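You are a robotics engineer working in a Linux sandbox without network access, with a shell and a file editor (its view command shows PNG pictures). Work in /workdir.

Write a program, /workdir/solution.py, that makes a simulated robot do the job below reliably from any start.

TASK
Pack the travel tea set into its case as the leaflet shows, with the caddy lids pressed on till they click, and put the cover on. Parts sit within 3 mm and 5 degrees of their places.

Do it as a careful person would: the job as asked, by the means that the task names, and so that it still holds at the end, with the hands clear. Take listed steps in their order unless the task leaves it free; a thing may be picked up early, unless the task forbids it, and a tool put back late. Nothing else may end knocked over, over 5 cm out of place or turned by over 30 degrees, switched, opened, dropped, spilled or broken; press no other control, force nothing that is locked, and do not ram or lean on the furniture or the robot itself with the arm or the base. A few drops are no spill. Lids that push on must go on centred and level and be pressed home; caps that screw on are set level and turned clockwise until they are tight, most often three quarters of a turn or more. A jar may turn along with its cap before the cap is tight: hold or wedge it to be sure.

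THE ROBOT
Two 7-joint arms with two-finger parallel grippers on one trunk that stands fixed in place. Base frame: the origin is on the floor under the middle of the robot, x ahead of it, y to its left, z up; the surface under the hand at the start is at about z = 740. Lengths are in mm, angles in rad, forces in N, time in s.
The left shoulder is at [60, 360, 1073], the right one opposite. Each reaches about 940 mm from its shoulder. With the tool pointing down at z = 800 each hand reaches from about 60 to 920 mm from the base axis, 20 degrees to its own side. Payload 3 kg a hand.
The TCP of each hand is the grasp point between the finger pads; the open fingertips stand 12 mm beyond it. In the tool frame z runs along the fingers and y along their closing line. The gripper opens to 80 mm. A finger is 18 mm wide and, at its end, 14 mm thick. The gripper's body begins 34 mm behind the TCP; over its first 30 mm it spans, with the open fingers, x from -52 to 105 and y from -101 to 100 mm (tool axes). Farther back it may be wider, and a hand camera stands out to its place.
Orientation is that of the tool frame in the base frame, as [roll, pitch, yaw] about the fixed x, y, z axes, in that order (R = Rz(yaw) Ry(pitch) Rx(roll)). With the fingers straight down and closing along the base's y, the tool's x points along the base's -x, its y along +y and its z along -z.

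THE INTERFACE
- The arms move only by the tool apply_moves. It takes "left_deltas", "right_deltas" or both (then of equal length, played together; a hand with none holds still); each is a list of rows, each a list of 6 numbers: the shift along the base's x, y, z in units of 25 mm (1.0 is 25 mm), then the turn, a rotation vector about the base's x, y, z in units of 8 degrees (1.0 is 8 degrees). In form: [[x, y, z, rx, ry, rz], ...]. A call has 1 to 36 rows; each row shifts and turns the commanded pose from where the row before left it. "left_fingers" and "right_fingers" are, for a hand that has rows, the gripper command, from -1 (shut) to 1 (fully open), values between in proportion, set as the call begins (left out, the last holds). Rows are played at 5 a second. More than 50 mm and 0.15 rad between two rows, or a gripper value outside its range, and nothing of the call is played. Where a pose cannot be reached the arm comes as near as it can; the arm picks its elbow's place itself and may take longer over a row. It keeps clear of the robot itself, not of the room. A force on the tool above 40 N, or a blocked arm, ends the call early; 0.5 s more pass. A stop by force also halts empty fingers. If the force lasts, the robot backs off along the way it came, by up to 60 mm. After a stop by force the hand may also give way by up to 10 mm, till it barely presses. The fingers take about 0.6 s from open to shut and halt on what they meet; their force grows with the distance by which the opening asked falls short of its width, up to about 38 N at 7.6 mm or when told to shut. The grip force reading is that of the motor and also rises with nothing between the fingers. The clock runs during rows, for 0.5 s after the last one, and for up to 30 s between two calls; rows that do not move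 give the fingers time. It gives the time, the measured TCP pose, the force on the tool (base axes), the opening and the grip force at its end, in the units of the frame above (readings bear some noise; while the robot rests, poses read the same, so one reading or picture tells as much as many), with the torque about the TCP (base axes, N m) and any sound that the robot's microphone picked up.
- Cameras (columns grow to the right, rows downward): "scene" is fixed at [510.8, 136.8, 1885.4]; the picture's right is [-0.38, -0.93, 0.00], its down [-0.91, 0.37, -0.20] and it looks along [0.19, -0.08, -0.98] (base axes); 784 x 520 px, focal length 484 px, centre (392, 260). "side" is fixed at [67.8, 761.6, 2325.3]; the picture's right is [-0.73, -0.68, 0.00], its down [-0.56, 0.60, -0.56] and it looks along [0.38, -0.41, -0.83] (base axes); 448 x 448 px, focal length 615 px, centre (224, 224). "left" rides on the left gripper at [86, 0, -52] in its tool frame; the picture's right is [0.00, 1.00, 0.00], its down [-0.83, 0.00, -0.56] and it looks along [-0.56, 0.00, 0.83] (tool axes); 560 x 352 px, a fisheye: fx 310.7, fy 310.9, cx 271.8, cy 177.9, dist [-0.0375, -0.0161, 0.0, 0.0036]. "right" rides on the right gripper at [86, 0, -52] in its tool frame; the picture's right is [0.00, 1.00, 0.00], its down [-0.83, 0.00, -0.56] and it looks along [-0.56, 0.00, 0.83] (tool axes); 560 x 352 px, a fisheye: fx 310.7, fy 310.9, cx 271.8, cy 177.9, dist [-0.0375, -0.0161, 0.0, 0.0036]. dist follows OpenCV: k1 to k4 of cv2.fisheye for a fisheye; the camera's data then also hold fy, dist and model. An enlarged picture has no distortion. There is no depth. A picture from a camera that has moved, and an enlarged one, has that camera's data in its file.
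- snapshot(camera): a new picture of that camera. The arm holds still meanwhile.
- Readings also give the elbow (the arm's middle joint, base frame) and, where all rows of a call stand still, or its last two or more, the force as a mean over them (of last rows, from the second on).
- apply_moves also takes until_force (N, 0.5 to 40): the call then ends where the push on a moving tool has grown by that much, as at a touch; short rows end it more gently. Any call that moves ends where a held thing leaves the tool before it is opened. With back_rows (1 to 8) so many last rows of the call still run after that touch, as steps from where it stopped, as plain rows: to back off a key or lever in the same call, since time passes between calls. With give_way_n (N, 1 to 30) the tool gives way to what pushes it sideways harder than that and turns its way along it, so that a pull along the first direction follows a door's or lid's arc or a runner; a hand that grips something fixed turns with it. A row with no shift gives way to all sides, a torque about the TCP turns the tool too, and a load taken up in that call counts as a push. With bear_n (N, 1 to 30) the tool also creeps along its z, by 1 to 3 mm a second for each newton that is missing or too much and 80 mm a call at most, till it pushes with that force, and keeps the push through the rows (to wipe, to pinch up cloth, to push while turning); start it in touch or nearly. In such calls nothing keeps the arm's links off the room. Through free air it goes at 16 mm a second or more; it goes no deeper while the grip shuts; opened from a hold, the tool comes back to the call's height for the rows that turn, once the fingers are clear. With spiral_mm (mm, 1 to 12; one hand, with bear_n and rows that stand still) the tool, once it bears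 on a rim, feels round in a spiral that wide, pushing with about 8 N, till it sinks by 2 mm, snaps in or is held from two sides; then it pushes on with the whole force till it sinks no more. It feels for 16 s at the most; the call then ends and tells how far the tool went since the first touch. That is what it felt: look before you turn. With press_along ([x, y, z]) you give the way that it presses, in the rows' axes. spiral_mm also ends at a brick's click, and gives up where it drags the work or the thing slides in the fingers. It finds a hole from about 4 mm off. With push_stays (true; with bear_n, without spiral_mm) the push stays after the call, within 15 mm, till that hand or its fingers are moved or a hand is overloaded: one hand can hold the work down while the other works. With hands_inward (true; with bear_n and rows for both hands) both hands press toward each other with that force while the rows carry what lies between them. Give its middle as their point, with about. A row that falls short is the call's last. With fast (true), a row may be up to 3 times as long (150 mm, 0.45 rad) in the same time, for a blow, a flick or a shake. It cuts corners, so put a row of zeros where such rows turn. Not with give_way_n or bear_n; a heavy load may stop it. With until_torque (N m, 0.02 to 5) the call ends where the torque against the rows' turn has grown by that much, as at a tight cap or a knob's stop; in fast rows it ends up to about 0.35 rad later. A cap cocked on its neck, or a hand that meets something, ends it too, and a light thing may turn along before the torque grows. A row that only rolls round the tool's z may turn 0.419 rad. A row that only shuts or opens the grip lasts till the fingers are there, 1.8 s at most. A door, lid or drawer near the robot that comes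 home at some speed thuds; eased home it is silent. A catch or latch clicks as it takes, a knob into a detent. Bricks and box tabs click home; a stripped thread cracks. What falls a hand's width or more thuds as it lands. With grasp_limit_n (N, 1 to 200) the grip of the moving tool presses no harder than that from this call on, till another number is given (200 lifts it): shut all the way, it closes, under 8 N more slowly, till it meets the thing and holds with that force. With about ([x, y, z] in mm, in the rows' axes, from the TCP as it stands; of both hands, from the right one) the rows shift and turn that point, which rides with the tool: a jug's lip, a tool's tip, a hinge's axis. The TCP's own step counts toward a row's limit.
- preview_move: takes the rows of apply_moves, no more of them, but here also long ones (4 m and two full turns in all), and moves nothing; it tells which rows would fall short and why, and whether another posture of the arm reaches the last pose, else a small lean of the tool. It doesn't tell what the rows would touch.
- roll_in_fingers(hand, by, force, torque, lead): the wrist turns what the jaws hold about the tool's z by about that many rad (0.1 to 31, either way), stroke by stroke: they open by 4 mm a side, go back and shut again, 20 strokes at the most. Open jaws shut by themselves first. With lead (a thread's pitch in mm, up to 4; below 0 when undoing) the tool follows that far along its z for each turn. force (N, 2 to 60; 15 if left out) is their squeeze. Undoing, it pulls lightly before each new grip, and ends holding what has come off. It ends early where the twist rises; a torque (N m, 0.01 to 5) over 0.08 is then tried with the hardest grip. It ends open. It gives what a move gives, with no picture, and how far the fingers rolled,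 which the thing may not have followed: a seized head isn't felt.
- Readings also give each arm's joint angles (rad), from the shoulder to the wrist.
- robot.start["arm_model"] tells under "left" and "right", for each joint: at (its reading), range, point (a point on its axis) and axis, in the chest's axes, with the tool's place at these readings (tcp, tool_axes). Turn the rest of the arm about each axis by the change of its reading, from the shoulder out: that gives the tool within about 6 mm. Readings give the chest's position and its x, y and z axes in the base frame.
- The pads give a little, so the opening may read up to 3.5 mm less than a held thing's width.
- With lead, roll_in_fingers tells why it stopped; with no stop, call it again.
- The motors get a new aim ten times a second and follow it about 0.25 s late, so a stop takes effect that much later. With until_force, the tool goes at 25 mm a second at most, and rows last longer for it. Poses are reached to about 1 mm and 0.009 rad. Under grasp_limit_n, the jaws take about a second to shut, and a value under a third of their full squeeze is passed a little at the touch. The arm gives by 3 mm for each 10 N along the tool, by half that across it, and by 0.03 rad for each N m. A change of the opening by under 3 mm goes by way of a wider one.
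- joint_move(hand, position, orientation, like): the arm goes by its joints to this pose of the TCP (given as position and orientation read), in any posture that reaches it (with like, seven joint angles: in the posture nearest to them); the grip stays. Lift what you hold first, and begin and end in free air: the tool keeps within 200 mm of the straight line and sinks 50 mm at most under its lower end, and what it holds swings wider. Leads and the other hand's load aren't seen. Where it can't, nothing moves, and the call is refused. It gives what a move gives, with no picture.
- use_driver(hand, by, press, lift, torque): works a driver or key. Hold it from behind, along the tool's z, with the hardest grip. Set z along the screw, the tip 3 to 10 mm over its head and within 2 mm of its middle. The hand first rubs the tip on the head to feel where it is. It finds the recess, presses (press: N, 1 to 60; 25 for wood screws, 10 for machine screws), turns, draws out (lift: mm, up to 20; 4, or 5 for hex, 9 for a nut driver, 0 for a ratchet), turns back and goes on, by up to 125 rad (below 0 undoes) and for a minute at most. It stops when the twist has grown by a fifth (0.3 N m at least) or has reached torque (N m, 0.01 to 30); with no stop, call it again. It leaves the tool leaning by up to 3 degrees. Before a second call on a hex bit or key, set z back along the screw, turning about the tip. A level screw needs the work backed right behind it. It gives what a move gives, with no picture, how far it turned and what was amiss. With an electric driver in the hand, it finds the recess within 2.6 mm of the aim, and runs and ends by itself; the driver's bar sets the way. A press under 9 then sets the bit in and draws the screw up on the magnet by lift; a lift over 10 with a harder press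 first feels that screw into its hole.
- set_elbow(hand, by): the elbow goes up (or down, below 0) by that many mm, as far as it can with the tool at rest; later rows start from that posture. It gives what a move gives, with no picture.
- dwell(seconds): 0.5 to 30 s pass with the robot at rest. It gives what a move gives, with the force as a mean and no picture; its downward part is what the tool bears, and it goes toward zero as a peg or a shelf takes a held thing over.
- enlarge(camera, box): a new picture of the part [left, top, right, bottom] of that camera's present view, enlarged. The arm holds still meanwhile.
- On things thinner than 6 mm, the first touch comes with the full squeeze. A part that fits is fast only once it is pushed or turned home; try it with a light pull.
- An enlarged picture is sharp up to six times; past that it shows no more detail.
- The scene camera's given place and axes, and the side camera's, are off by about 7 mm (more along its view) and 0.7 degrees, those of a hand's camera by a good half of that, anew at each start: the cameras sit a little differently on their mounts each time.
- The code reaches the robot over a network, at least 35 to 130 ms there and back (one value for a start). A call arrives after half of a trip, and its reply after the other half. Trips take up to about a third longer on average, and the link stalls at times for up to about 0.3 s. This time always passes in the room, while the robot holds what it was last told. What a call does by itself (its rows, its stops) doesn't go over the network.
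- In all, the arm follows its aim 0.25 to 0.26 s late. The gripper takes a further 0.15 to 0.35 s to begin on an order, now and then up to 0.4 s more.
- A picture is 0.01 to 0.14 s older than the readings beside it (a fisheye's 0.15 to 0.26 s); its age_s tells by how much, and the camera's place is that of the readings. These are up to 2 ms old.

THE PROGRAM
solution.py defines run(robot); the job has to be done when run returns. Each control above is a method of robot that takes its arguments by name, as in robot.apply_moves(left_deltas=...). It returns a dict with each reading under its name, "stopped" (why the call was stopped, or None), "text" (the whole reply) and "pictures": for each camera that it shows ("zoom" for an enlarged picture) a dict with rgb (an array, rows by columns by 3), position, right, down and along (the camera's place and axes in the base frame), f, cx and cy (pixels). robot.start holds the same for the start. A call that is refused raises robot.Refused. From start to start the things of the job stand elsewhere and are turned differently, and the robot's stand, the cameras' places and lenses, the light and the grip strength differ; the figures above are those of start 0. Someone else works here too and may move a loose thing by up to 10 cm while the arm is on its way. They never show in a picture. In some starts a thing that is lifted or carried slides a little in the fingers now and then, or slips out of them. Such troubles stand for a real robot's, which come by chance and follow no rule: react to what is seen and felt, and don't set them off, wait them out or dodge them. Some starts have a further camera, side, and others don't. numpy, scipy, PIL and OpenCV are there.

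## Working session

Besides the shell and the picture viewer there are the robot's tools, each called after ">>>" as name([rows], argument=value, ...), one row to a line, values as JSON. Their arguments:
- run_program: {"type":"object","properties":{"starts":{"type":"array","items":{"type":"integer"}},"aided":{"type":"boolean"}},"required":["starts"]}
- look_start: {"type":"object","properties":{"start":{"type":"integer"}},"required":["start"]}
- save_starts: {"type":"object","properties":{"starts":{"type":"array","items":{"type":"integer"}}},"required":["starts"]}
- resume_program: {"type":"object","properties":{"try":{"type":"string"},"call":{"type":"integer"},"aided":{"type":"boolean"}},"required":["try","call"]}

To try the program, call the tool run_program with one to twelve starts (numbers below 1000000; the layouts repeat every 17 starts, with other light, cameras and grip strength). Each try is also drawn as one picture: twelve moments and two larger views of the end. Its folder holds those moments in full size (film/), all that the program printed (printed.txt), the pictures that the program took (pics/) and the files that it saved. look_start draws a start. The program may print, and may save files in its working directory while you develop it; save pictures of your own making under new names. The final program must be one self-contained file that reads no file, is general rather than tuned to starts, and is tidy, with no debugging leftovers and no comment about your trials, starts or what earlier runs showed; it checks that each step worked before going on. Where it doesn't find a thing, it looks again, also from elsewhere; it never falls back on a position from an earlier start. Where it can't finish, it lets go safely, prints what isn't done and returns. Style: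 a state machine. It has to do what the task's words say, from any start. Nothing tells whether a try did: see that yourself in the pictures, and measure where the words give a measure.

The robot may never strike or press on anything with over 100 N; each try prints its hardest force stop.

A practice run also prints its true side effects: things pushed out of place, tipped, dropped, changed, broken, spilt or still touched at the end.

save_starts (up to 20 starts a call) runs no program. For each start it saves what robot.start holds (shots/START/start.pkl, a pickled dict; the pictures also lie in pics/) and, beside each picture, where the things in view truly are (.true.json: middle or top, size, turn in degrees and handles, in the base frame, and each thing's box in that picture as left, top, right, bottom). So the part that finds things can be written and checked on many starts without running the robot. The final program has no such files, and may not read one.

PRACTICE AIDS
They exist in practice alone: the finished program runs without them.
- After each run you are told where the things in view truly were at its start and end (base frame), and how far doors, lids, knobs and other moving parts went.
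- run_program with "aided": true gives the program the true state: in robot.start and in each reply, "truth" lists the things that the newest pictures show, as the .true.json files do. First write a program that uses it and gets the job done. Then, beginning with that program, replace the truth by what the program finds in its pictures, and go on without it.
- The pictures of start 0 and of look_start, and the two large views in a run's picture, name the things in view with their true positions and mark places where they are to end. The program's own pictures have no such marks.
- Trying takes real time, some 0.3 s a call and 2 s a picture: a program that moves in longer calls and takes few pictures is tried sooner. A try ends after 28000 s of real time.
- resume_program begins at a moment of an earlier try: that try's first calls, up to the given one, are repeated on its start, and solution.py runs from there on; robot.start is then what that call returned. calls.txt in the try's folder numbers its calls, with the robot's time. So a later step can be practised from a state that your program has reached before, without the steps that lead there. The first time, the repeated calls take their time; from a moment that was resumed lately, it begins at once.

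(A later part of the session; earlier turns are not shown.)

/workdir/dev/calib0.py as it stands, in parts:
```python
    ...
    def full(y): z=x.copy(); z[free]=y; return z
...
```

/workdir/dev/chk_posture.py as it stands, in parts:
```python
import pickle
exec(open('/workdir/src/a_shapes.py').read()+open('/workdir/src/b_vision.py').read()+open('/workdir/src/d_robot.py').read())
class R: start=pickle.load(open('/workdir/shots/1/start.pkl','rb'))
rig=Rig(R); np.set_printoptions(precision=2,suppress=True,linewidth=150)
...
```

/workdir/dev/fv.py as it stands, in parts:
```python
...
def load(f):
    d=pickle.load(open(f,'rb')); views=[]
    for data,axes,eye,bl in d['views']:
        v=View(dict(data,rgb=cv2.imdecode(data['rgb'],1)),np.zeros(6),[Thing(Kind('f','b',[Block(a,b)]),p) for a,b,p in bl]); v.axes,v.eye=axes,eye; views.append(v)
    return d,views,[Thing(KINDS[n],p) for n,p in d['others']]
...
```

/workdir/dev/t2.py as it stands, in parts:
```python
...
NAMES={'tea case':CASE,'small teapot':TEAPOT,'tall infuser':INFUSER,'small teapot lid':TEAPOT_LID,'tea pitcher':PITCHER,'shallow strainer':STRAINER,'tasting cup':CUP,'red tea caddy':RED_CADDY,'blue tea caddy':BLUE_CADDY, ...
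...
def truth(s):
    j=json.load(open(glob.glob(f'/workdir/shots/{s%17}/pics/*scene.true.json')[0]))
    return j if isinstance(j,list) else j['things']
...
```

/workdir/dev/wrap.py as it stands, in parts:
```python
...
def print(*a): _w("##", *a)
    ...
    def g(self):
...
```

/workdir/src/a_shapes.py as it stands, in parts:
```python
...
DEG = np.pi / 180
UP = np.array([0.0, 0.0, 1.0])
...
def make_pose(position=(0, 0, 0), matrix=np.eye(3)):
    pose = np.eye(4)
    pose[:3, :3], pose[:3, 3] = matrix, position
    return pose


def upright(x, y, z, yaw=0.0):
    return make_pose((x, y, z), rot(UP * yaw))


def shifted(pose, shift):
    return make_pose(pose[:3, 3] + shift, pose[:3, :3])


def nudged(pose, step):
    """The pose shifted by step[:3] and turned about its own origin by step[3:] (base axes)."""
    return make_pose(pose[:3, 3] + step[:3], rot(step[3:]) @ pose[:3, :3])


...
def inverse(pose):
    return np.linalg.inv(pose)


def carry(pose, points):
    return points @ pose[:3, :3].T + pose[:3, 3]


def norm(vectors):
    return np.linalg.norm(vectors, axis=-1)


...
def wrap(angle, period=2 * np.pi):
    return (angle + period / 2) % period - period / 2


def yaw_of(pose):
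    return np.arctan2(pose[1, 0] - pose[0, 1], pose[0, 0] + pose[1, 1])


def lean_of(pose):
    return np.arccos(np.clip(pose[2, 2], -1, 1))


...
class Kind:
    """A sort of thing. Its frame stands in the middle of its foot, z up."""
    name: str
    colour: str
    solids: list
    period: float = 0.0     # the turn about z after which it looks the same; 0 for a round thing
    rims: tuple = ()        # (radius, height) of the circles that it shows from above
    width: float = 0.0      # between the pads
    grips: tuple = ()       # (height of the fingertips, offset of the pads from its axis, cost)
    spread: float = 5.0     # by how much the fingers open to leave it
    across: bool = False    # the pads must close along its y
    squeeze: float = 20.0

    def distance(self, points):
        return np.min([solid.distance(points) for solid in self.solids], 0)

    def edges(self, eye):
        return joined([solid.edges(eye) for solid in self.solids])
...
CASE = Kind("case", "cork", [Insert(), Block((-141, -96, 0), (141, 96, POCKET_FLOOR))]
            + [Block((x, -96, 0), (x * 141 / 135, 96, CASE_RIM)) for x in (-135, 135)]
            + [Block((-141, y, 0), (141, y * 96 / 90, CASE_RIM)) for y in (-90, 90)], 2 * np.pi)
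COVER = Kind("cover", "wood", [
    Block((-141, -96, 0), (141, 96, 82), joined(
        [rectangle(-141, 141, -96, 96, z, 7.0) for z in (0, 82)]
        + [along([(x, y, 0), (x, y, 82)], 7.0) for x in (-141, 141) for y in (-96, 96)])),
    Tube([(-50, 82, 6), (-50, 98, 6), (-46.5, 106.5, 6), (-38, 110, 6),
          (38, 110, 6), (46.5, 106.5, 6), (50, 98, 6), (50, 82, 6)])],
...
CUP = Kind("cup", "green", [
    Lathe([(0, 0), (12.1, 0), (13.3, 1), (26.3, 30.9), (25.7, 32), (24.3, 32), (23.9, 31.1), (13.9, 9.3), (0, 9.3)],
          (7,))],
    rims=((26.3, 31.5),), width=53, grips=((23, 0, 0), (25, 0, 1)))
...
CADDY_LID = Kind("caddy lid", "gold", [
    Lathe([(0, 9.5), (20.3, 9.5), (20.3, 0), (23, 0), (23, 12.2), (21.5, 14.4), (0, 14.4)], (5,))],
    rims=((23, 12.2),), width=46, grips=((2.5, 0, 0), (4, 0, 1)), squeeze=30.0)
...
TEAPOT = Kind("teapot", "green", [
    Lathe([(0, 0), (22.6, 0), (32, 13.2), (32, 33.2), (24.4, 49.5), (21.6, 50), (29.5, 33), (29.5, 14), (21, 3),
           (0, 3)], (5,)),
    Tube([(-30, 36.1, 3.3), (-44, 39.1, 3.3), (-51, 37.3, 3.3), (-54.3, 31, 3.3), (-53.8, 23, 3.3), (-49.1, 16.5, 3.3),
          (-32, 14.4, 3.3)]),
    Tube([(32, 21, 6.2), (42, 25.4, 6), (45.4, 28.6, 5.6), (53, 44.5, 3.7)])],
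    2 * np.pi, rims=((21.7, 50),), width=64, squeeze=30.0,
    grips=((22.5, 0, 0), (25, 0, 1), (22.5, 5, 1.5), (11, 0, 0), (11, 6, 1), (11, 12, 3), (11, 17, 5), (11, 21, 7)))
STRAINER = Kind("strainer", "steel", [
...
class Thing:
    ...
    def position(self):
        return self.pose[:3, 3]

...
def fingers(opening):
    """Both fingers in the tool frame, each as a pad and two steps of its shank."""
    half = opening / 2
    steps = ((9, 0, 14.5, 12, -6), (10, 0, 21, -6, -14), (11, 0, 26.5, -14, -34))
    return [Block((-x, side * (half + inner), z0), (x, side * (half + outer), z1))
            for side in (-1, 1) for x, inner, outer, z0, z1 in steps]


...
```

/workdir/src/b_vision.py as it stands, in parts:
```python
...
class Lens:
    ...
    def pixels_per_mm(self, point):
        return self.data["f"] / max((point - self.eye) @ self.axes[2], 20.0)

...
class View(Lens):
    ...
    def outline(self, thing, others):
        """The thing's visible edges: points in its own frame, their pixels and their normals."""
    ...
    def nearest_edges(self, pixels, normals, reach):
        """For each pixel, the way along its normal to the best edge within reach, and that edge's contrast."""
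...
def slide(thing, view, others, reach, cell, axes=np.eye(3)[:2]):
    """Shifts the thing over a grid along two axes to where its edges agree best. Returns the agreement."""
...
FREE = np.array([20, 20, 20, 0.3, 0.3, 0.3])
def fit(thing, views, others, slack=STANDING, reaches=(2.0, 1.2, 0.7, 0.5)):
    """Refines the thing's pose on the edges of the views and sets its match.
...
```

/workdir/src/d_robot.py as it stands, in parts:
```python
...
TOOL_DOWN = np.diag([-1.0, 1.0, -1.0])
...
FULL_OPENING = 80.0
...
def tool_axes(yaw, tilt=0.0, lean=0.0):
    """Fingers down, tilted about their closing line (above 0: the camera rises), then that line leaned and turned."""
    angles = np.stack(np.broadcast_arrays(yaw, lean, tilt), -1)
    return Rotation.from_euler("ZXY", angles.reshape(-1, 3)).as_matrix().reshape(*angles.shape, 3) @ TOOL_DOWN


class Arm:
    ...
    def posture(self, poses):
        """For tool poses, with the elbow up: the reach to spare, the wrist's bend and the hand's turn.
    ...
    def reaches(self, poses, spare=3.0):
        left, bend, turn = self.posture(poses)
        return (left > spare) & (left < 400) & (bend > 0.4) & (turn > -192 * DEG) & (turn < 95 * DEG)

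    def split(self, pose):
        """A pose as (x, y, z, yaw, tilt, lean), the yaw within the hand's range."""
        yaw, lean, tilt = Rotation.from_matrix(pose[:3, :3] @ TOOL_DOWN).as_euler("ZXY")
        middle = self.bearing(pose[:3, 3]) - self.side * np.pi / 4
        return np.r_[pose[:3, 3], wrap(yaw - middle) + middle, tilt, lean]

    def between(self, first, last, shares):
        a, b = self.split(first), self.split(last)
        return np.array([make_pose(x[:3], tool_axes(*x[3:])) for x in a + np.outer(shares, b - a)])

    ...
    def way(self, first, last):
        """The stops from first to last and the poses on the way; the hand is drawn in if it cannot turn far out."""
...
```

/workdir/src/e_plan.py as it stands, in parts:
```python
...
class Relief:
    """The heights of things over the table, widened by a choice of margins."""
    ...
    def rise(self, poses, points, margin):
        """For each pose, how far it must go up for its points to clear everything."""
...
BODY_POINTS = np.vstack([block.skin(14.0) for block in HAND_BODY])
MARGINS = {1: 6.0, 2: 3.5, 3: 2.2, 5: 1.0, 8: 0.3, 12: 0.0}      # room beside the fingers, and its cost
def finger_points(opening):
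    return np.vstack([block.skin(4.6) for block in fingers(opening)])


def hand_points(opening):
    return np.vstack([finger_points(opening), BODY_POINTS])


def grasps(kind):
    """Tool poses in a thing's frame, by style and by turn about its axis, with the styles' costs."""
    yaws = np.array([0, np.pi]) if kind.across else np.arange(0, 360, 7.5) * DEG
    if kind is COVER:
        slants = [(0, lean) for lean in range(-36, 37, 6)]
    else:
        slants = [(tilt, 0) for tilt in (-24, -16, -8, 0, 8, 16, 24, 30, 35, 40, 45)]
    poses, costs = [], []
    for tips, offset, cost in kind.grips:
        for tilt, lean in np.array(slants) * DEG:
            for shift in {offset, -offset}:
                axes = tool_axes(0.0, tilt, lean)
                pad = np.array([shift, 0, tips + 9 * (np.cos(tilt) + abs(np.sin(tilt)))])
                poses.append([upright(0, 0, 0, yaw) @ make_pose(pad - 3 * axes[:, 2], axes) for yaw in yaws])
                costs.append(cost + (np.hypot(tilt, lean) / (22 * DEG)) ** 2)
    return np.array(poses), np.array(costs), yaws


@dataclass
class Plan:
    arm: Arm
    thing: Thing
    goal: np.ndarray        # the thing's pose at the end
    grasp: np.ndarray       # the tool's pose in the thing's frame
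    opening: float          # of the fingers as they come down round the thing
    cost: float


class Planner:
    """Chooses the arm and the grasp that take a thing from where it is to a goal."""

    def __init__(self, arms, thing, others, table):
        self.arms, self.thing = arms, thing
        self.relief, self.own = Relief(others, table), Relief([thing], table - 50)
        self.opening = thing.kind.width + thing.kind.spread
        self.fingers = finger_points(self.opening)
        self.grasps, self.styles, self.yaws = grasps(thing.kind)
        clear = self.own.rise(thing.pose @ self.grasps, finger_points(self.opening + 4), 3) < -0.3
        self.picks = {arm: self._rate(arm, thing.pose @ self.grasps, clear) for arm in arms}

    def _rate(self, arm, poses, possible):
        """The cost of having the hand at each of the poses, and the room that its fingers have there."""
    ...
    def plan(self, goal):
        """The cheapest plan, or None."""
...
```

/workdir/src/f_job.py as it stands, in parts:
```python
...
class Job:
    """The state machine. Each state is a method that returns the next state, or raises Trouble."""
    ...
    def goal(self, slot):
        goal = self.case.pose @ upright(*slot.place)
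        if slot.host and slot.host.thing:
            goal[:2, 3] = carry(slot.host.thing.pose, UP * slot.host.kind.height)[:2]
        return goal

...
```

```bash
cd /workdir; python - <<'E'
import json,glob,pickle
for s in range(17):
    j=json.load(open(glob.glob(f'/workdir/shots/{s}/pics/*scene.true.json')[0]))
    j=j if isinstance(j,list) else j['things']
    st=pickle.load(open(f'/workdir/shots/{s}/start.pkl','rb'))
    d={t['name']:t for t in j}
    print(s,d['tea case']['foot_top_z'],d['tea case']['centre'][:2],d['tea case']['yaw'],'pot',d['small teapot']['centre'][:2],d['small teapot']['yaw'],'inf',d['tall infuser']['centre'][:2],'cover',d['case cover']['centre'][:2],d['case cover']['yaw'],st['chest position'])
E
grep -A1 -m1 CALIB runs/011_start2/log.txt >/dev/null; grep '^  case' runs/011_start*/log.txt | cut -c1-330; grep -A14 -m1 'SEAT lid' runs/011_start0/log.txt | cut -c1-210; grep 'ok=False' runs/011_start2/log.txt | cut -c1-100
```

```text
0 [740.0, 776.0] [787.0, -55.0] -91.0 pot [946.0, -303.0] -47.0 inf [937.0, -440.0] cover [925.0, 250.0] -90.0 [-0.0, -0.1, 1073.1]
1 [740.0, 776.0] [741.0, -70.0] -90.0 pot [919.0, -213.0] -64.0 inf [903.0, -364.0] cover [918.0, 298.0] -92.0 [-0.0, 0.1, 1073.1]
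2 [740.0, 776.0] [770.0, -52.0] -88.0 pot [939.0, -234.0] -77.0 inf [904.0, -394.0] cover [912.0, 264.0] -89.0 [0.2, -0.0, 1073.0]
3 [740.0, 776.0] [768.0, -65.0] -96.0 pot [955.0, -315.0] -55.0 inf [913.0, -472.0] cover [925.0, 250.0] -90.0 [0.1, 0.0, 1073.0]
4 [740.0, 776.0] [785.0, -56.0] -86.0 pot [922.0, -284.0] -73.0 inf [911.0, -405.0] cover [925.0, 250.0] -90.0 [0.0, -0.2, 1072.9]
5 [740.0, 776.0] [771.0, -59.0] -82.0 pot [950.0, -256.0] -72.0 inf [945.0, -415.0] cover [912.0, 259.0] -89.0 [0.2, -0.0, 1073.0]
6 [740.0, 776.0] [752.0, -69.0] -95.0 pot [911.0, -231.0] -95.0 inf [920.0, -341.0] cover [925.0, 250.0] -90.0 [0.0, 0.0, 1073.0]
7 [740.0, 776.0] [774.0, -58.0] -98.0 pot [922.0, -302.0] -82.0 inf [941.0, -447.0] cover [918.0, 271.0] -90.0 [-0.1, -0.0, 1073.1]
8 [740.0, 776.0] [715.0, -61.0] -86.0 pot [929.0, -281.0] -74.0 inf [939.0, -466.0] cover [912.0, 257.0] -89.0 [0.0, -0.0, 1073.0]
9 [740.0, 776.0] [751.0, -62.0] -84.0 pot [923.0, -284.0] -101.0 inf [920.0, -443.0] cover [925.0, 250.0] -90.0 [-0.2, 0.1, 1073.1]
10 [740.0, 776.0] [783.0, -74.0] -91.0 pot [922.0, -313.0] -70.0 inf [901.0, -438.0] cover [913.0, 241.0] -91.0 [-0.0, -0.0, 1073.1]
11 [740.0, 776.0] [763.0, -64.0] -91.0 pot [948.0, -275.0] -103.0 inf [924.0, -434.0] cover [925.0, 250.0] -90.0 [0.1, -0.0, 1073.2]
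12 [740.0, 776.0] [759.0, -60.0] -94.0 pot [941.0, -304.0] -63.0 inf [907.0, -450.0] cover [925.0, 250.0] -90.0 [-0.1, 0.1, 1072.8]
13 [740.0, 776.0] [723.0, -63.0] -82.0 pot [911.0, -251.0] -83.0 inf [936.0, -429.0] cover [925.0, 250.0] -90.0 [-0.1, 0.1, 1072.9]
14 [740.0, 776.0] [727.0, -53.0] -87.0 pot [944.0, -284.0] -100.0 inf [903.0, -480.0] cover [925.0, 250.0] -90.0 [-0.0, 0.1, 1073.0]
15 [740.0, 776.0] [787.0, -63.0] -93.0 pot [935.0, -316.0] -72.0 inf [902.0, -451.0] cover [913.0, 241.0] -89.0 [0.1, -0.0, 1072.7]
16 [740.0, 776.0] [784.0, -54.0] -94.0 pot [930.0, -287.0] -66.0 inf [917.0, -418.0] cover [919.0, 260.0] -90.0 [-0.1, 0.2, 1073.1]
runs/011_start0/log.txt:  case [787.21, -55.34, 739.74] -91.0474527008552 {'scene': [0.23, -0.37, 11.95, -0.09, -0.21, 0.08], 'left': [0.76, -0.11, 1.17, -0.27, -0.16, -0.02], 'right': [-2.07, -0.29, 8.67, 0.03, -0.21, 0.06]}
runs/011_start2/log.txt:  case [770.84, -52.46, 738.56] -88.04400289834477 {'scene': [-3.52, 0.66, -0.01, -0.31, 0.27, 0.44], 'left': [-0.17, -2.14, 7.14, -0.18, 0.12, 0.11], 'right': [-3.06, -0.79, -3.08, 0.24, -0.17, 0.32]}
SEAT lid of the blue caddy
  c192 t342.9 r n2 d[ -1.   -1.7 -11.6] -> [ 736.9 -157.6  834.3] ytl[44.4 15.9  0.2] F[-0.4  0.1 -0.6] w45.0 g29.0   
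  c193 t343.9 r n2 d[-0.3  1.   1.1] -> [ 736.7 -156.3  835.6] ytl[44.4 15.9  0.2] F[ 0.2 -0.6 -0.8] w45.0 g29.0   
  c194 t345.5 r n5 d[  0.    0.  -14.7] -> [ 737.1 -156.8  823.1] ytl[44.3 15.9  0.1] F[-1.1  1.2  4. ] w45.0 g28.8 {'until_force': 6.0}  ['heard: snap']
## lid of the blue caddy short -0.3
RELEASE lid of the blue caddy
  c195 t347.4 r n4 d[0. 0. 0.] -> [ 737.1 -156.8  823.2] ytl[44.4 15.9  0.1] F[ 0.  -0.2  0. ] w51.1 g0.2 {'right_fingers': 0.2749999999999999}  
  c196 t349.0 r n5 d[ 0.   0.  43.9] -> [ 736.6 -157.   863.5] ytl[44.4 15.9  0.1] F[-0.4  0.3  0.4] w51.1 g0.0   
PRESS lid of the blue caddy
  c197 t350.8 r n6 d[ -0.5  -1.  -15.4] -> [ 735.2 -158.7  848.8] ytl[43.9 -0.1 -0. ] F[ 0.8 -0.2  0.2] w0.1 g22.0 {'right_fingers': -1.0}  
  c198 t351.8 r n2 d[ 0.9  0.7 -0.7] -> [ 735.7 -157.3  848. ] ytl[43.9  0.  -0. ] F[-0.2  0.4 -0.6] w0.1 g22.8   
  c199 t352.8 r n2 d[ 0.4 -0.7  0.1] -> [ 736.5 -158.5  848.1] ytl[43.9  0.  -0. ] F[-0.1  0.6  0.3] w0.1 g22.4   
  c200 t357.3 r n20 d[  0.   0. -29.] -> [ 738.  -157.8  834.7] ytl[43.9 -0.1 -0.1] F[-6.  -1.9 26. ] w0.1 g22.3 {'until_force': 36.0}  
## press None 0.6
  c201 t358.7 r n4 d[-1.9 -0.2 44.4] -> [ 734.3 -159.2  865. ] ytl[44.4 -0.1 -0.1] F[-0.3  0.8 -0.6] w60.3 g0.0 {'right_fingers': 0.5}  
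  f011_approach_cup c74 ok=False m0.71 at[675.5 241.2 738.6] yaw-0.00 lean0.0 moved[0. 0. 0.] [0. 0.
  f012_approach_cup c86 ok=False m0.70 at[675.5 241.2 738.6] yaw-0.00 lean0.0 moved[0. 0. 0.] [0. 0.
  f013_approach_cup c98 ok=False m0.70 at[675.5 241.2 738.6] yaw-0.00 lean0.0 moved[0. 0. 0.] [0. 0.
  f014_approach_cup c110 ok=False m0.71 at[675.5 241.2 738.6] yaw-0.00 lean0.0 moved[0. 0. 0.] [0. 0
  f015_approach_cup c122 ok=False m0.70 at[675.5 241.2 738.6] yaw-0.00 lean0.0 moved[0. 0. 0.] [0. 0
  f041_approach_blue_caddy c224 ok=False m0.62 at[ 718.4 -355.5  738.6] yaw0.00 lean0.0 moved[0. 0. 
```

```bash
cd /workdir; python dev/fv.py tmp/a.png 3 420 runs/011_start2/f011_* runs/011_start2/f041_* runs/011_start0/f0*approach_pitcher*
```

```text
(no output)
```

View /workdir/tmp/a.png

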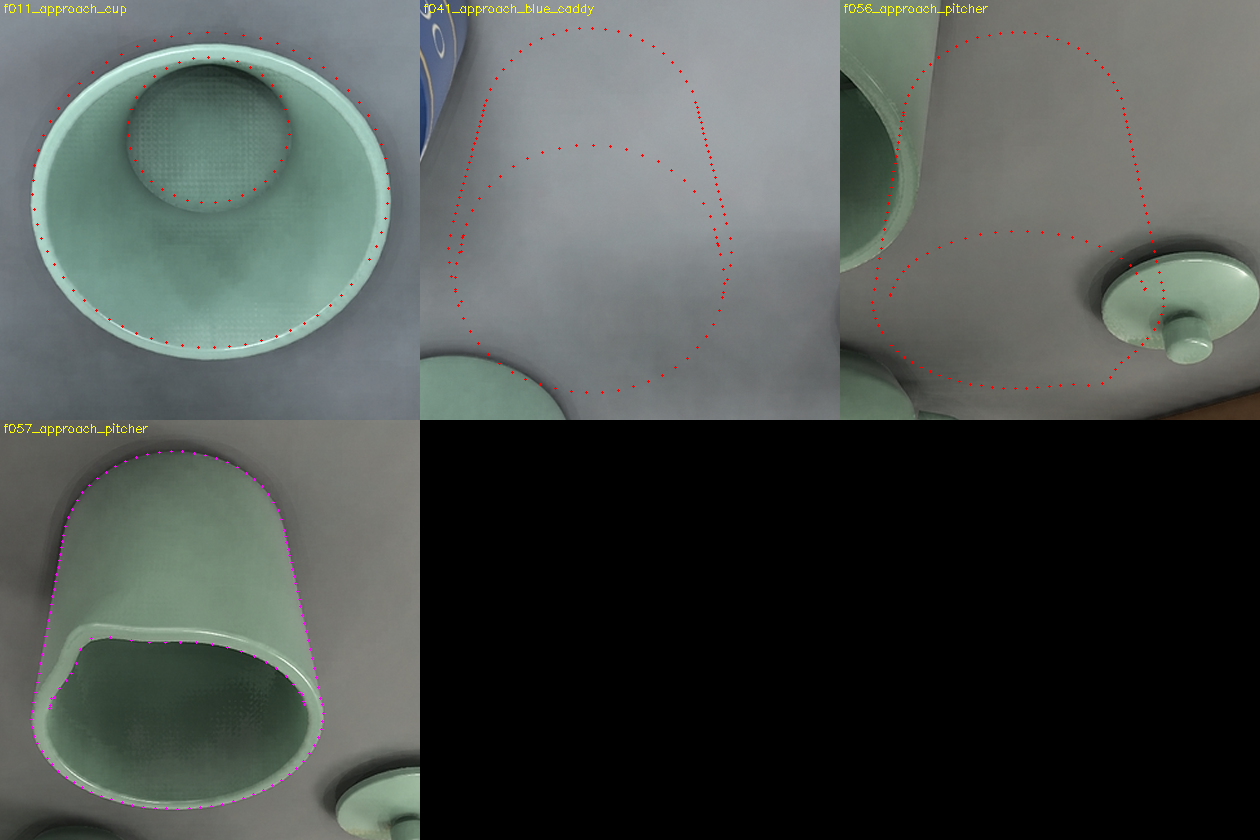

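```bash
cd /workdir; cat > tmp/d1.py <<'E'
exec(open('/workdir/dev/fv.py').read().split("if __name__")[0])
d,views,others=load(glob.glob('/workdir/runs/011_start2/f011_*')[0]); v=views[0]
print(v.size, v.pixels_per_mm(d['pose'][:3,3]))
for dz in (0,1.4):
  for search in (0,8):
    t=Thing(CUP,shifted(d['pose'],UP*dz))
    if search: print(slide(t,v,others,8,1.0),t.position)
    fit(t,views,others); print(dz,search,t.match,t.position,t.edges_seen)
t=Thing(CUP,d['pose']); slide(t,v,others,8,1.0); fit(t,views,others,FREE,(3,2,1.2,.7,.5)); print(t.match,t.position,lean_of(t.pose)/DEG)
p,px,n=v.outline(t,others); w,c=v.nearest_edges(px,n,3); print(w.round(1),c.round())
E
python tmp/d1.py
```

```text
[560 560] 4.233995622454554
0 0 0.398944228887558 [677.24 241.44 738.56] 99
0.734210094475754 [677.5  241.21 738.56]
0 8 0.3885970413684845 [677.26 241.43 738.56] 99
1.4 0 0.7832310199737549 [676.59 241.51 739.96] 101
0.7951282853053405 [676.5  241.21 739.96]
1.4 8 0.7831533551216125 [676.59 241.51 739.96] 101
0.7807544469833374 [676.16 241.26 740.34] 0.6043569123878668
[ 0.7  0.6  0.4 -0.  -0.1  0.1 -0.4 -0.2 -0.1 -0.3 -0.5 -0.5 -0.4 -0.6 -0.4 -0.2  0.  -0.1 -0.   0.3  0.2  0.3  0.2  0.5  0.1  0.3  0.1  0.1 -0.3 -0.3  0.  -0.1 -0.2
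 -0.2 -0.1 -0.5 -0.3 -0.3 -0.2 -0.1 -0.3  0.3  0.2 -0.1 -0.1 -0.3 -0.3 -0.1  0.  -0.2 -0.   0.   0.2  0.3  0.3  0.5  0.6  0.6  0.1  0.1  0.2 -0.1 -0.1 -0.1 -0.1 -0.1
  0.8  0.6 -0.2 -1.   0.4 -2.1 -1.2 -1.  -3.2 -1.   1.2  1.3 -1.5  2.5  2.8  1.8  1.6  1.6  1.8  1.9  1.2  1.5  1.7  1.6  1.7  1.9  2.7 -1.2 -0.2  0.1  0.4  0.4  0.5
  0.5  0.4] [ 81.  90.  93.  97.  84.  88.  86.  91.  94.  91.  93.  87.  78.  89.  85.  91.  99. 111. 115. 124. 126. 129. 117. 136. 148. 138. 148. 150. 138. 144. 133. 130. 120.
 124. 126. 106. 110. 113. 102. 101. 104. 112. 104. 102. 111.  97.  97.  94.  90.  87.  93.  96.  88.  88.  84.  87.  82.  84. 102. 104.  95. 107. 102. 105. 117. 110.
  25.  21.  12.  12.   8.  13.  14.   9.   0.  15.  13.   7.  12.  29.  34.  61.  72.  87.  97. 122.  98.  86.  70.  51.  39.  24.  19.  11.  14.  18.  23.  20.  26.
  34.  26.]
```

```bash
cd /workdir; cat > dev/t4.py <<'E'
# teapot picks and places per layout
exec(open('/workdir/dev/t2.py').read().split("if __name__")[0])
exec(''.join(open(f'/workdir/src/{n}.py').read() for n in('d_robot','e_plan','f_job')))
def setup(s):
    class R: start=pickle.load(open(f'/workdir/shots/{s}/start.pkl','rb')); Refused=ValueError
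    job=Job(R); T=[Thing(NAMES[x['name']],upright(*x['centre'][:2],740,x['yaw']*DEG)) for x in truth(s)]
    job.case=[t for t in T if t.kind is CASE][0]; T+= [Thing(CADDY_LID,upright(640,y,740)) for y in(-290,-375)]; job.loose=[t for t in T if t is not job.case]
    job.table_top=cv2.convexHull(np.float32([t.position[:2] for t in T]))
    return job
def pack(job,upto):
    for sl in job.slots:
        if sl.name==upto: return sl
        t=next(t for t in job.loose if t.kind is sl.kind); t.pose=job.goal(sl); sl.thing=t; job.loose.remove(t)
def desc(g):
    y,l,ti=Rotation.from_matrix(g[:3,:3]@TOOL_DOWN).as_euler('ZXY')/DEG
    return f"y{y:.0f} t{ti:.0f} l{l:.0f} p{g[:3,3]}"
if __name__=='__main__':
  for s in map(int,sys.argv[1:]):
    job=setup(s); sl=pack(job,'teapot'); t=next(t for t in job.loose if t.kind is TEAPOT)
    P=Planner(job.rig.arms,t,job.others(t),740.); out=f"{s} d{norm((t.position-job.rig.arms[1].shoulder)[:2]):.0f} yaw{yaw_of(t.pose)/DEG:.0f} "
    c=P.picks[job.rig.arms[1]][0]+P.styles[:,None]
    i=np.unravel_index(c.argmin(),c.shape); out+=f"pick n{np.isfinite(c).sum()} c{c[i]:.1f} {desc(P.grasps[i])} |"
    for arm in job.rig.arms:
        ends=job.goal(sl)@P.grasps; own=P.own.rise(t.pose @ P.grasps, finger_points(P.opening + 4), 3) < -0.3
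        c=P._rate(arm,ends,own)[0]+P.styles[:,None]; i=np.unravel_index(c.argmin(),c.shape); out+=f" {arm.name[0]} c{c[i]:.1f} {desc(P.grasps[i])}"
    p=P.plan(job.goal(sl)); print(out,'direct',p and round(p.cost,1))
E
python dev/t4.py $(seq 0 16)
```

```text
0 d888 yaw-47 pick n15 c9.2 y-142 t35 l0 p[-5.3 -4.1 37.5] | l cinf y-0 t-24 l0 p[-1.2  0.  37.1] r cinf y-0 t-24 l0 p[-1.2  0.  37.1] direct None
1 d871 yaw-64 pick n13 c5.2 y-128 t30 l0 p[-0.9 -1.2 37.4] | l c1.6 y-60 t16 l0 p[ 0.4 -0.7 36.5] r c0.7 y128 t-8 l0 p[ 0.3 -0.3 35.6] direct 7.0
2 d888 yaw-77 pick n0 cinf y-0 t-24 l0 p[-1.2  0.  37.1] | l c4.9 y45 t-16 l0 p[ 3.   3.  36.5] r c2.0 y120 t-16 l0 p[ 0.4 -0.7 36.5] direct None
3 d896 yaw-55 pick n1 c14.5 y-150 t40 l0 p[-19.9 -11.5  26. ] | l c2.7 y60 t-16 l0 p[-0.4 -0.7 36.5] r c1.7 y120 t-16 l0 p[ 0.4 -0.7 36.5] direct None
4 d865 yaw-73 pick n31 c4.4 y-128 t30 l0 p[-0.9 -1.2 37.4] | l cinf y-0 t-24 l0 p[-1.2  0.  37.1] r cinf y-0 t-24 l0 p[-1.2  0.  37.1] direct None
5 d896 yaw-72 pick n0 cinf y-0 t-24 l0 p[-1.2  0.  37.1] | l c4.1 y60 t-8 l0 p[-0.2 -0.4 38.1] r c1.3 y120 t-16 l0 p[ 0.4 -0.7 36.5] direct None
6 d861 yaw-95 pick n0 cinf y-0 t-24 l0 p[-1.2  0.  37.1] | l c1.3 y60 t-16 l0 p[-0.4 -0.7 36.5] r c0.9 y128 t-16 l0 p[ 0.5 -0.7 36.5] direct None
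7 d864 yaw-82 pick n27 c4.6 y-128 t35 l0 p[-1.  -1.4 37.5] | l cinf y-0 t-24 l0 p[-1.2  0.  37.1] r c4.9 y128 t-16 l0 p[ 3.5 -4.6 36.5] direct None
8 d873 yaw-74 pick n21 c5.6 y-128 t35 l0 p[-1.  -1.4 37.5] | l c0.6 y-52 t8 l0 p[ 0.3 -0.3 35.6] r c0.2 y128 t-8 l0 p[ 0.3 -0.3 35.6] direct 7.1
9 d867 yaw-101 pick n10 c5.2 y128 t-24 l0 p[ 3.8 -4.9 37.1] | l c1.7 y-60 t16 l0 p[ 0.4 -0.7 36.5] r c0.8 y128 t-16 l0 p[ 0.5 -0.7 36.5] direct None
10 d863 yaw-70 pick n77 c3.6 y60 t-24 l0 p[-0.6 -1.1 37.1] | l cinf y-0 t-24 l0 p[-1.2  0.  37.1] r c3.0 y120 t-16 l0 p[ 0.4 -0.7 36.5] direct None
11 d892 yaw-103 pick n0 cinf y-0 t-24 l0 p[-1.2  0.  37.1] | l c3.2 y52 t-16 l0 p[ 2.5  3.3 36.5] r c1.1 y120 t-16 l0 p[ 0.4 -0.7 36.5] direct None
12 d883 yaw-63 pick n13 c7.6 y-128 t35 l0 p[-1.  -1.4 37.5] | l c3.2 y52 t-16 l0 p[ 2.5  3.3 36.5] r c1.1 y128 t-16 l0 p[ 0.5 -0.7 36.5] direct None
13 d858 yaw-83 pick n39 c3.8 y120 t-24 l0 p[ 0.6 -1.1 37.1] | l c0.6 y-52 t8 l0 p[ 0.3 -0.3 35.6] r c0.2 y128 t-8 l0 p[ 0.3 -0.3 35.6] direct 5.6
14 d887 yaw-100 pick n0 cinf y-0 t-24 l0 p[-1.2  0.  37.1] | l c0.6 y60 t-8 l0 p[-0.2 -0.4 35.6] r c0.4 y120 t-8 l0 p[ 0.2 -0.4 35.6] direct None
15 d876 yaw-72 pick n20 c5.9 y-120 t30 l0 p[-0.8 -1.3 37.4] | l cinf y-0 t-24 l0 p[-1.2  0.  37.1] r cinf y-0 t-24 l0 p[-1.2  0.  37.1] direct None
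16 d873 yaw-66 pick n39 c5.4 y-128 t30 l0 p[-0.9 -1.2 37.4] | l cinf y-0 t-24 l0 p[-1.2  0.  37.1] r cinf y-0 t-24 l0 p[-1.2  0.  37.1] direct None
```

```bash
cd /workdir; python - <<'E'
p='src/a_shapes.py'; s=open(p).read()
s=s.replace('''    spread: float = 5.0 ''','''    tugs: tuple = ()        # like grips, but good only for sliding it along the table
    spread: float = 5.0 ''')
s=s.replace('''    grips=((22.5, 0, 0), (25, 0, 1), (22.5, 5, 1.5), (11, 0, 0), (11, 6, 1), (11, 12, 3), (11, 17, 5), (11, 21, 7)))''',
'''    grips=((22.5, 0, 0), (25, 0, 1), (22.5, 5, 1.5), (27, 0, 3), (13, 0, 0), (13, 6, 1)),
    tugs=((10, 16, 1), (10, 22, 2), (15, 22, 3), (10, 25, 4), (15, 25, 5), (10, 28, 7)))''')
open(p,'w').write(s)

p='src/e_plan.py'; s=open(p).read()
s=s[:s.index("def grasps(kind)")]+'''def grasps(kind):
    """Tool poses in a thing's frame, by style and by turn about its axis, with the styles' costs."""
    yaws = np.array([0, np.pi]) if kind.across else np.arange(0, 360, 7.5) * DEG
    if kind is COVER:
        slants = [(0, lean) for lean in range(-36, 37, 6)]
    else:
        slants = [(tilt, 0) for tilt in (-24, -16, -8, 0, 8, 16, 24, 30, 35, 40, 45)]
    poses, costs, firm = [], [], []
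    for grip in kind.grips + kind.tugs:
        tips, offset, cost = grip
        for tilt, lean in np.array(slants) * DEG:
            for shift in {offset, -offset}:
                axes = tool_axes(0.0, tilt, lean)
                pad = np.array([shift, 0, tips + 9 * (np.cos(tilt) + abs(np.sin(tilt)))])
                poses.append([upright(0, 0, 0, yaw) @ make_pose(pad - 3 * axes[:, 2], axes) for yaw in yaws])
                costs.append(cost + (np.hypot(tilt, lean) / (22 * DEG)) ** 2)
                firm.append(grip in kind.grips)
    return np.array(poses), np.array(costs), np.array(firm), yaws


@dataclass
class Plan:
    arm: Arm
    thing: Thing
    goal: np.ndarray        # the thing's pose at the end
    grasp: np.ndarray       # the tool's pose in the thing's frame
    opening: float          # of the fingers as they come down round the thing
    lifted: bool            # else it slides along the table
    cost: float


class Planner:
    """Chooses the arm and the grasp that take a thing from where it is to a goal."""

    def __init__(self, arms, thing, others, table):
        self.arms, self.thing, self.relief = arms, thing, Relief(others, table)
        self.opening = thing.kind.width + thing.kind.spread
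        self.fingers = finger_points(self.opening)
        self.grasps, self.styles, self.firm, self.yaws = grasps(thing.kind)
        self.usable = np.ones(self.grasps.shape[:2], bool)
        for pose in (thing.pose, upright(*thing.position)):
            own = Relief([Thing(thing.kind, pose)], table - 100)
            self.usable &= own.rise(pose @ self.grasps, finger_points(self.opening + 4), 3) < -0.3
        self.picks = self.rate(thing.pose, True)

    def rate(self, pose, wanted):
        """For each arm, the cost of each wanted grasp on the thing at that pose, and the room beside the fingers."""
        poses, ratings = pose @ self.grasps, {}
        for arm in self.arms:
            spare, bend, turn = arm.posture(poses)
            possible = wanted & self.usable & arm.reaches(poses) & (poses[..., 2, 2] < -0.64)
            possible[possible] = arm.reaches(poses[possible] + make_pose(UP * 60) - np.eye(4))
            possible[possible] = self.relief.rise(poses[possible], BODY_POINTS, 10) < -4
            room, cost = np.zeros(possible.shape), np.full(possible.shape, np.inf)
            for margin, price in MARGINS.items():
                possible[possible] = self.relief.rise(poses[possible], self.fingers, margin) < -1
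                room[possible], cost[possible] = margin, price
            strain = 4 * np.exp(-spare.clip(0) / 8) + 3 * np.exp((0.4 - bend) / 0.1) + ((turn + 0.6) / 2.2) ** 2
            ratings[arm] = cost + strain + 40 * poses[..., 2, 1] ** 2 * (self.thing.kind is not COVER), room
        return ratings

    def akin(self, ratings):
        """The grasps that hold the thing like one of those rated possible."""
        possible = np.any([np.isfinite(cost) for cost, _ in ratings.values()], 0)
        return possible if self.thing.kind.period == 2 * np.pi else possible.any(1, keepdims=True)

    def lane_is_free(self, arm, start, goal, grasp):
        path = arm.between(start @ grasp, goal @ grasp, np.linspace(0, 1, 16))
        skin = carry(inverse(grasp), self.thing.kind.skin + UP * 3)
        return (arm.reaches(path).all() and self.relief.rise(path, skin, 8).max() < 0
                and self.relief.rise(path, hand_points(self.opening), 8).max() < -3)

    def link(self, start, picks, goal, places, may_slide=False):
        """The cheapest plan from start to goal with the rated grasps, or None."""
        kind, plans = self.thing.kind, []
        spins = self.yaws[:, None] - self.yaws
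        allowed = np.abs(wrap(spins, kind.period)) < 0.01 if kind.period else np.ones(spins.shape, bool)
        for arm in self.arms:
            (pick, room), (place, _) = picks[arm], places[arm]
            turns = arm.posture(start @ self.grasps)[2][:, :, None] - arm.posture(goal @ self.grasps)[2][:, None]
            costs = self.styles[:, None, None] + pick[:, :, None] + place[:, None] + 0.4 * abs(turns)
            costs = np.where(allowed & (self.firm | may_slide)[:, None, None], costs, np.inf)
            for style, i, j in zip(*np.unravel_index(np.argsort(costs, None)[:30], costs.shape)):
                grasp, end = self.grasps[style, i], goal @ upright(0, 0, 0, spins[j, i])
                if np.isinf(costs[style, i, j]):
                    break
                if (arm.reaches(arm.way(shifted(start @ grasp, UP * 60), shifted(end @ grasp, UP * 60))[1], 0.0).all()
                        if self.firm[style] else self.lane_is_free(arm, start, end, grasp)):
                    opening = min(self.opening + np.clip(2 * room[style, i] - 4, 0, 9), FULL_OPENING)
                    plans.append(Plan(arm, self.thing, end, grasp, opening, self.firm[style], costs[style, i, j]))
                    break
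        return min(plans, key=lambda plan: plan.cost, default=None)

    def direct(self, goal):
        return self.link(self.thing.pose, self.picks, goal, self.rate(goal, self.akin(self.picks)))

    def by_way_of(self, spots, goal, enough=12):
        """The first leg of the cheapest way to the goal on which the thing is put down at one of the spots."""
        places, ways = self.rate(goal, self.firm[:, None]), []
        if not (self.akin(self.picks).any() and self.akin(places).any()):
            return None
        for spot in spots:
            if self.relief.rise(spot, self.thing.kind.skin, 12) < 1:
                ratings = self.rate(spot, self.akin(self.picks) | self.akin(places))
                first = self.link(self.thing.pose, self.picks, spot, ratings, may_slide=True)
                second = first and self.link(spot, ratings, goal, places)
                if second:
                    first.cost += second.cost
                    ways.append(first)
            if len(ways) == enough:
                break
        return min(ways, key=lambda plan: plan.cost, default=None)
'''
open(p,'w').write(s)
E
cat > dev/t5.py <<'E'
exec(open('/workdir/dev/t4.py').read().split("def desc")[0])
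def desc(p):
    if not p: return 'NONE'
    y,l,ti=Rotation.from_matrix(p.grasp[:3,:3]@TOOL_DOWN).as_euler('ZXY')/DEG
    return f"{p.arm.name[0]} c{p.cost:.1f} {'lift' if p.lifted else 'TUG'} y{y:.0f} t{ti:.0f} z{p.grasp[2,3]:.0f} by{(p.goal[:2,3]-p.thing.position[:2]).round()} {wrap(yaw_of(p.goal)-yaw_of(p.thing.pose))/DEG:.0f}"
for s in map(int,sys.argv[1:]):
  out=str(s)
  for order in('teapot','pitcher'):
    job=setup(s); sl=pack(job,order); sl=next(x for x in job.slots if x.name=='teapot'); t=next(t for t in job.loose if t.kind is TEAPOT); t0=time.time()
    P=Planner(job.rig.arms,t,job.others(t),740.); goal=job.goal(sl); p=P.direct(goal)
    out+=f" | {'after' if order=='teapot' else 'before'} n{P.akin(P.picks).sum()} pl{P.akin(P.rate(goal,P.firm[:,None])).sum()} "
    if p and p.cost<9: out+='DIRECT '+desc(p)[:18]; continue
    spots=[nudged(t.pose,np.r_[dx,dy,0,0,0,a*DEG]) for dx in range(-40,-241,-20) for dy in range(-120,121,30) for a in range(-40,41,20)]
    spots.sort(key=lambda s:norm(s[:2,3]-t.position[:2]-(-70,0)))
    out+=desc(P.by_way_of(spots[:150],goal))+f' {time.time()-t0:.0f}s'
  print(out,flush=True)
E
python dev/t5.py 0 1 2 3 4 5 6 7 8 > tmp/o1 & python dev/t5.py 9 10 11 12 13 14 15 16 > tmp/o2; wait; cat tmp/o1 tmp/o2
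```

```text
0 | after n41 pl2 NONE 18s | before n6 pl5 NONE 11s
1 | after n29 pl126 DIRECT r c7.0 lift y-128  | before n29 pl167 DIRECT r c7.0 lift y-128 
2 | after n0 pl24 NONE 3s | before n0 pl45 NONE 2s
3 | after n5 pl39 r c13.0 TUG y-150 t40 z30 by[-120.  -60.] -40 15s | before n1 pl56 NONE 12s
4 | after n70 pl4 NONE 27s | before n32 pl7 NONE 12s
5 | after n0 pl31 NONE 7s | before n0 pl40 NONE 12s
6 | after n14 pl77 DIRECT r c8.8 lift y-120  | before n12 pl110 DIRECT r c8.8 lift y-120 
7 | after n62 pl10 r c10.6 lift y-128 t35 z37 by[-40. -30.] -20 24s | before n15 pl25 NONE 17s
8 | after n46 pl269 DIRECT r c7.1 lift y-128  | before n14 pl318 DIRECT r c7.1 lift y-128 
9 | after n48 pl71 r c7.5 TUG y90 t-24 z25 by[-40. -30.] -20 12s | before n9 pl108 r c10.5 lift y120 t-24 z42 by[-160.    0.] 40 13s
10 | after n129 pl14 r c8.4 lift y60 t-24 z37 by[-40.   0.] -20 14s | before n51 pl16 r c14.2 lift y53 t-24 z40 by[-40.   0.] 0 9s
11 | after n7 pl29 r c12.0 TUG y-90 t30 z25 by[-60. -90.] -40 7s | before n6 pl49 NONE 9s
12 | after n31 pl37 r c9.9 TUG y-150 t35 z25 by[-80. -30.] -20 16s | before n7 pl65 NONE 12s
13 | after n76 pl268 DIRECT r c5.6 lift y-120  | before n73 pl313 DIRECT r c5.6 lift y-120 
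14 | after n13 pl203 r c9.2 TUG y-90 t30 z25 by[-80. -30.] -40 17s | before n11 pl248 NONE 10s
15 | after n41 pl2 r c15.2 TUG y90 t-24 z25 by[-40.   0.] -40 24s | before n10 pl4 NONE 11s
16 | after n62 pl3 NONE 30s | before n31 pl6 NONE 9s
```

```bash
cd /workdir; cat > tmp/d2.py <<'E'
exec(open('/workdir/dev/t4.py').read().split("if __name__")[0])
for s,what in((2,'pick'),(5,'pick'),(0,'place'),(4,'place')):
    job=setup(s); sl=pack(job,'teapot'); t=next(t for t in job.loose if t.kind is TEAPOT)
    P=Planner(job.rig.arms,t,job.others(t),740.); pose=t.pose if what=='pick' else job.goal(sl); poses=pose@P.grasps
    print(s,what,pose[:3,3],[(o.kind.name,o.position[:2]-t.position[:2]) for o in job.loose if o is not t and o.kind is not COVER] if what=='pick' else '')
    for arm in job.rig.arms:
        a=P.usable&(poses[...,2,2]<-.64)&(P.firm[:,None]|(what=='pick')); sp,bend,turn=arm.posture(poses); b=a&(sp>3); c=a&arm.reaches(poses); d=c&arm.reaches(poses+make_pose(UP*60)-np.eye(4))
        body=P.relief.rise(poses[d],BODY_POINTS,10); fing=P.relief.rise(poses[d],P.fingers,1)
        print(' ',arm.name,a.sum(),b.sum(),c.sum(),d.sum(),'body',(body<-4).sum(),'fing',(fing<-1).sum(),'both',((body<-4)&(fing<-1)).sum())
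        for k in np.argsort(np.maximum(body+4,fing+1))[:5]: print('    ',desc(P.grasps[d][k]),f'body{body[k]:.0f} f{fing[k]:.0f} spare{sp[d][k]:.0f} turn{turn[d][k]/DEG:.0f}')
E
python tmp/d2.py
```

```text
Traceback (most recent call last):
  File "/workdir/tmp/d2.py", line 1, in <module>
    exec(open('/workdir/dev/t4.py').read().split("if __name__")[0])
    ~~~~^^^^^^^^^^^^^^^^^^^^^^^^^^^^^^^^^^^^^^^^^^^^^^^^^^^^^^^^^^^
  File "<string>", line 2
    exec(open('/workdir/dev/t2.py').read().split("
                                                 ^
SyntaxError: unterminated string literal (detected at line 2)
```

```bash
cd /workdir; sed -i "1s/.*/exec(open('\/workdir\/dev\/t4.py').read().split('\\\\nif __name__')[0])/" tmp/d2.py; python tmp/d2.py
```

```text
2 pick [ 939. -234.  740.] [('infuser', array([ -35., -160.])), ('teapot lid', array([-112.,  -14.])), ('strainer', array([-116., -209.]))]
  left 5397 0 0 0 body 0 fing 0 both 0
  right 5397 24 13 13 body 0 fing 13 both 0
     y90 t-24 l0 p[ -0.  -23.2  29.6] body9 f-15 spare3 turn-8
     y-90 t24 l0 p[ -0.  -23.2  29.6] body9 f-15 spare3 turn-188
     y-97 t24 l0 p[ -3.8 -29.   24.6] body14 f-10 spare8 turn-176
     y82 t-24 l0 p[ -3.8 -29.   24.6] body14 f-10 spare8 turn4
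     y-90 t24 l0 p[ -0.  -26.2  29.6] body18 f-15 spare6 turn-188
5 pick [ 950. -256.  740.] [('infuser', array([  -5., -159.])), ('teapot lid', array([-154.,  -17.])), ('strainer', array([-131., -204.]))]
  left 5397 0 0 0 body 0 fing 0 both 0
  right 5397 16 1 1 body 0 fing 1 both 0
     y-97 t30 l0 p[ -3.9 -29.2  24.9] body26 f-10 spare11 turn-188
0 place [838.1  10.1 758. ] 
  left 2649 239 82 75 body 14 fing 15 both 0
     y-158 t45 l0 p[-2.  -0.8 41.8] body-2 f2 spare20 turn87
     y30 t-24 l0 p[-1.1 -0.6 41.6] body-22 f2 spare7 turn-52
     y-165 t40 l0 p[-1.9 -0.5 42. ] body-2 f2 spare9 turn93
     y38 t-24 l0 p[-1.  -0.7 41.6] body-13 f2 spare12 turn-43
     y45 t-24 l0 p[-0.9 -0.9 41.6] body-1 f-2 spare16 turn-34
  right 2649 206 51 45 body 2 fing 19 both 2
     y-60 t24 l0 p[ 0.6 -1.1 41.6] body-7 f-9 spare13 turn-186
     y-60 t24 l0 p[ 0.6 -1.1 39.6] body-5 f-7 spare13 turn-186
     y-60 t24 l0 p[ 0.6 -1.1 37.1] body-2 f-4 spare12 turn-186
     y128 t-24 l0 p[ 0.7 -1.  41.6] body2 f-9 spare12 turn-17
     y135 t-24 l0 p[ 0.9 -0.9 41.6] body2 f-9 spare9 turn-28
4 place [830.3  13.3 758. ] 
  left 2648 350 137 131 body 27 fing 30 both 4
     y60 t-16 l0 p[-0.4 -0.7 41. ] body-4 f-9 spare10 turn-2
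     y-128 t16 l-0 p[-0.5 -0.7 41. ] body-4 f-9 spare10 turn-192
     y-120 t16 l0 p[-0.4 -0.7 41. ] body-4 f-9 spare10 turn-182
     y52 t-16 l0 p[-0.5 -0.7 41. ] body-4 f-9 spare10 turn-12
     y52 t-16 l0 p[-0.5 -0.7 39. ] body-2 f-7 spare9 turn-12
  right 2648 221 70 63 body 0 fing 22 both 0
     y135 t-24 l0 p[ 0.9 -0.9 41.6] body2 f-9 spare13 turn-35
     y142 t-24 l0 p[ 1.  -0.7 41.6] body2 f-9 spare9 turn-44
     y120 t-24 l0 p[ 0.6 -1.1 41.6] body2 f-9 spare18 turn-13
     y128 t-24 l0 p[ 0.7 -1.  41.6] body2 f-9 spare16 turn-25
     y142 t-24 l0 p[ 1.  -0.7 39.6] body4 f-7 spare9 turn-44
```

```bash
cd /workdir; cat > tmp/d3.py <<'E'
exec(open('/workdir/dev/t4.py').read().split('\nif __name__')[0])
job=setup(2); m=job.rig.robot.start['arm_model']['right']; print({k:(np.round(v,2).tolist() if k in('range','at') else None) for k,v in m.items()})
arm=job.rig.arms[1]
for z in (765,780,800):
  for tilt in (0,16,24,30,35,40,45,50):
    out=[]
    for d in (820,850,865,880):
        sp,b,t=arm.posture(make_pose((60+d,-360,z),tool_axes(np.pi,tilt*DEG))); sp2,b2,t2=arm.posture(make_pose((60+d,-360,z),tool_axes(np.pi,-tilt*DEG)))
        if sp2>sp: sp,b=sp2,b2
        out.append(f"{sp:4.0f} b{b:.2f}")
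    if z!=780: print(z,tilt,' | '.join(out))
E
python tmp/d3.py; cat dev/chk_posture.py | cut -c1-250; grep -n -i 'preview' -r dev/*.py | head -3 | cut -c1-200
```

```text
{'at': [0.13, -0.16, 0.1, 2.46, 0.02, 0.83, 0.22], 'range': [[-2.86, 2.86], [-1.73, 1.73], [-2.86, 2.86], [0.1, 3.04], [-2.86, 2.86], [-0.58, 3.12], [-3.65, 2.08]], 'point': None, 'axis': None, 'slides': None, 'tcp': None, 'tool_axes': None}
765 0  -19 b1.22 |  -49 b1.23 |  -64 b1.23 |  -79 b1.23
765 16   28 b0.63 |   -1 b0.89 |  -16 b0.90 |  -31 b0.90
765 24   46 b0.38 |   17 b0.52 |    2 b0.65 |  -12 b0.73
765 30   56 b0.21 |   27 b0.33 |   13 b0.42 |   -2 b0.59
765 35   63 b0.08 |   34 b0.19 |   19 b0.26 |    5 b0.37
765 40  -40 b0.54 |   38 b0.06 |   24 b0.13 |   10 b0.22
765 45  -23 b0.44 |  -53 b0.44 |  -68 b0.45 |   12 b0.09
765 50   -6 b0.34 |  -36 b0.34 |  -51 b0.35 |  -66 b0.35
800 0  -15 b1.27 |  -45 b1.27 |  -60 b1.27 |  -75 b1.28
800 16   34 b0.65 |    4 b0.84 |  -10 b0.94 |  -25 b0.95
800 24   53 b0.41 |   24 b0.53 |    9 b0.63 |   -6 b0.77
800 30   65 b0.24 |   35 b0.35 |   21 b0.42 |    6 b0.52
800 35   72 b0.10 |   43 b0.20 |   28 b0.27 |   13 b0.35
800 40  -37 b0.58 |   48 b0.07 |   33 b0.13 |   19 b0.21
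800 45  -19 b0.49 |  -49 b0.49 |   37 b0.00 |   22 b0.07
800 50   -2 b0.39 |  -32 b0.39 |  -47 b0.39 |  -62 b0.39
import pickle
exec(open('/workdir/src/a_shapes.py').read()+open('/workdir/src/b_vision.py').read()+open('/workdir/src/d_robot.py').read())
class R: start=pickle.load(open('/workdir/shots/1/start.pkl','rb'))
rig=Rig(R); np.set_printoptions(precision=2,suppress=True,linewidth=150)
for l in pickle.load(open('/workdir/runs/004_start1/log.pkl','rb')):
    if l['name'].startswith('case_') and l['name'].endswith('_f'):
        rig.readings.update(l['state']); a=rig.arms[l['pic']['camera']=='right']; print(l['name'],np.array(a.posture(a.pose)),a.reading('joint angles'), a._split(a.pose)[3:], rig.lens(a.name).eye-l['pic']['position'])
```

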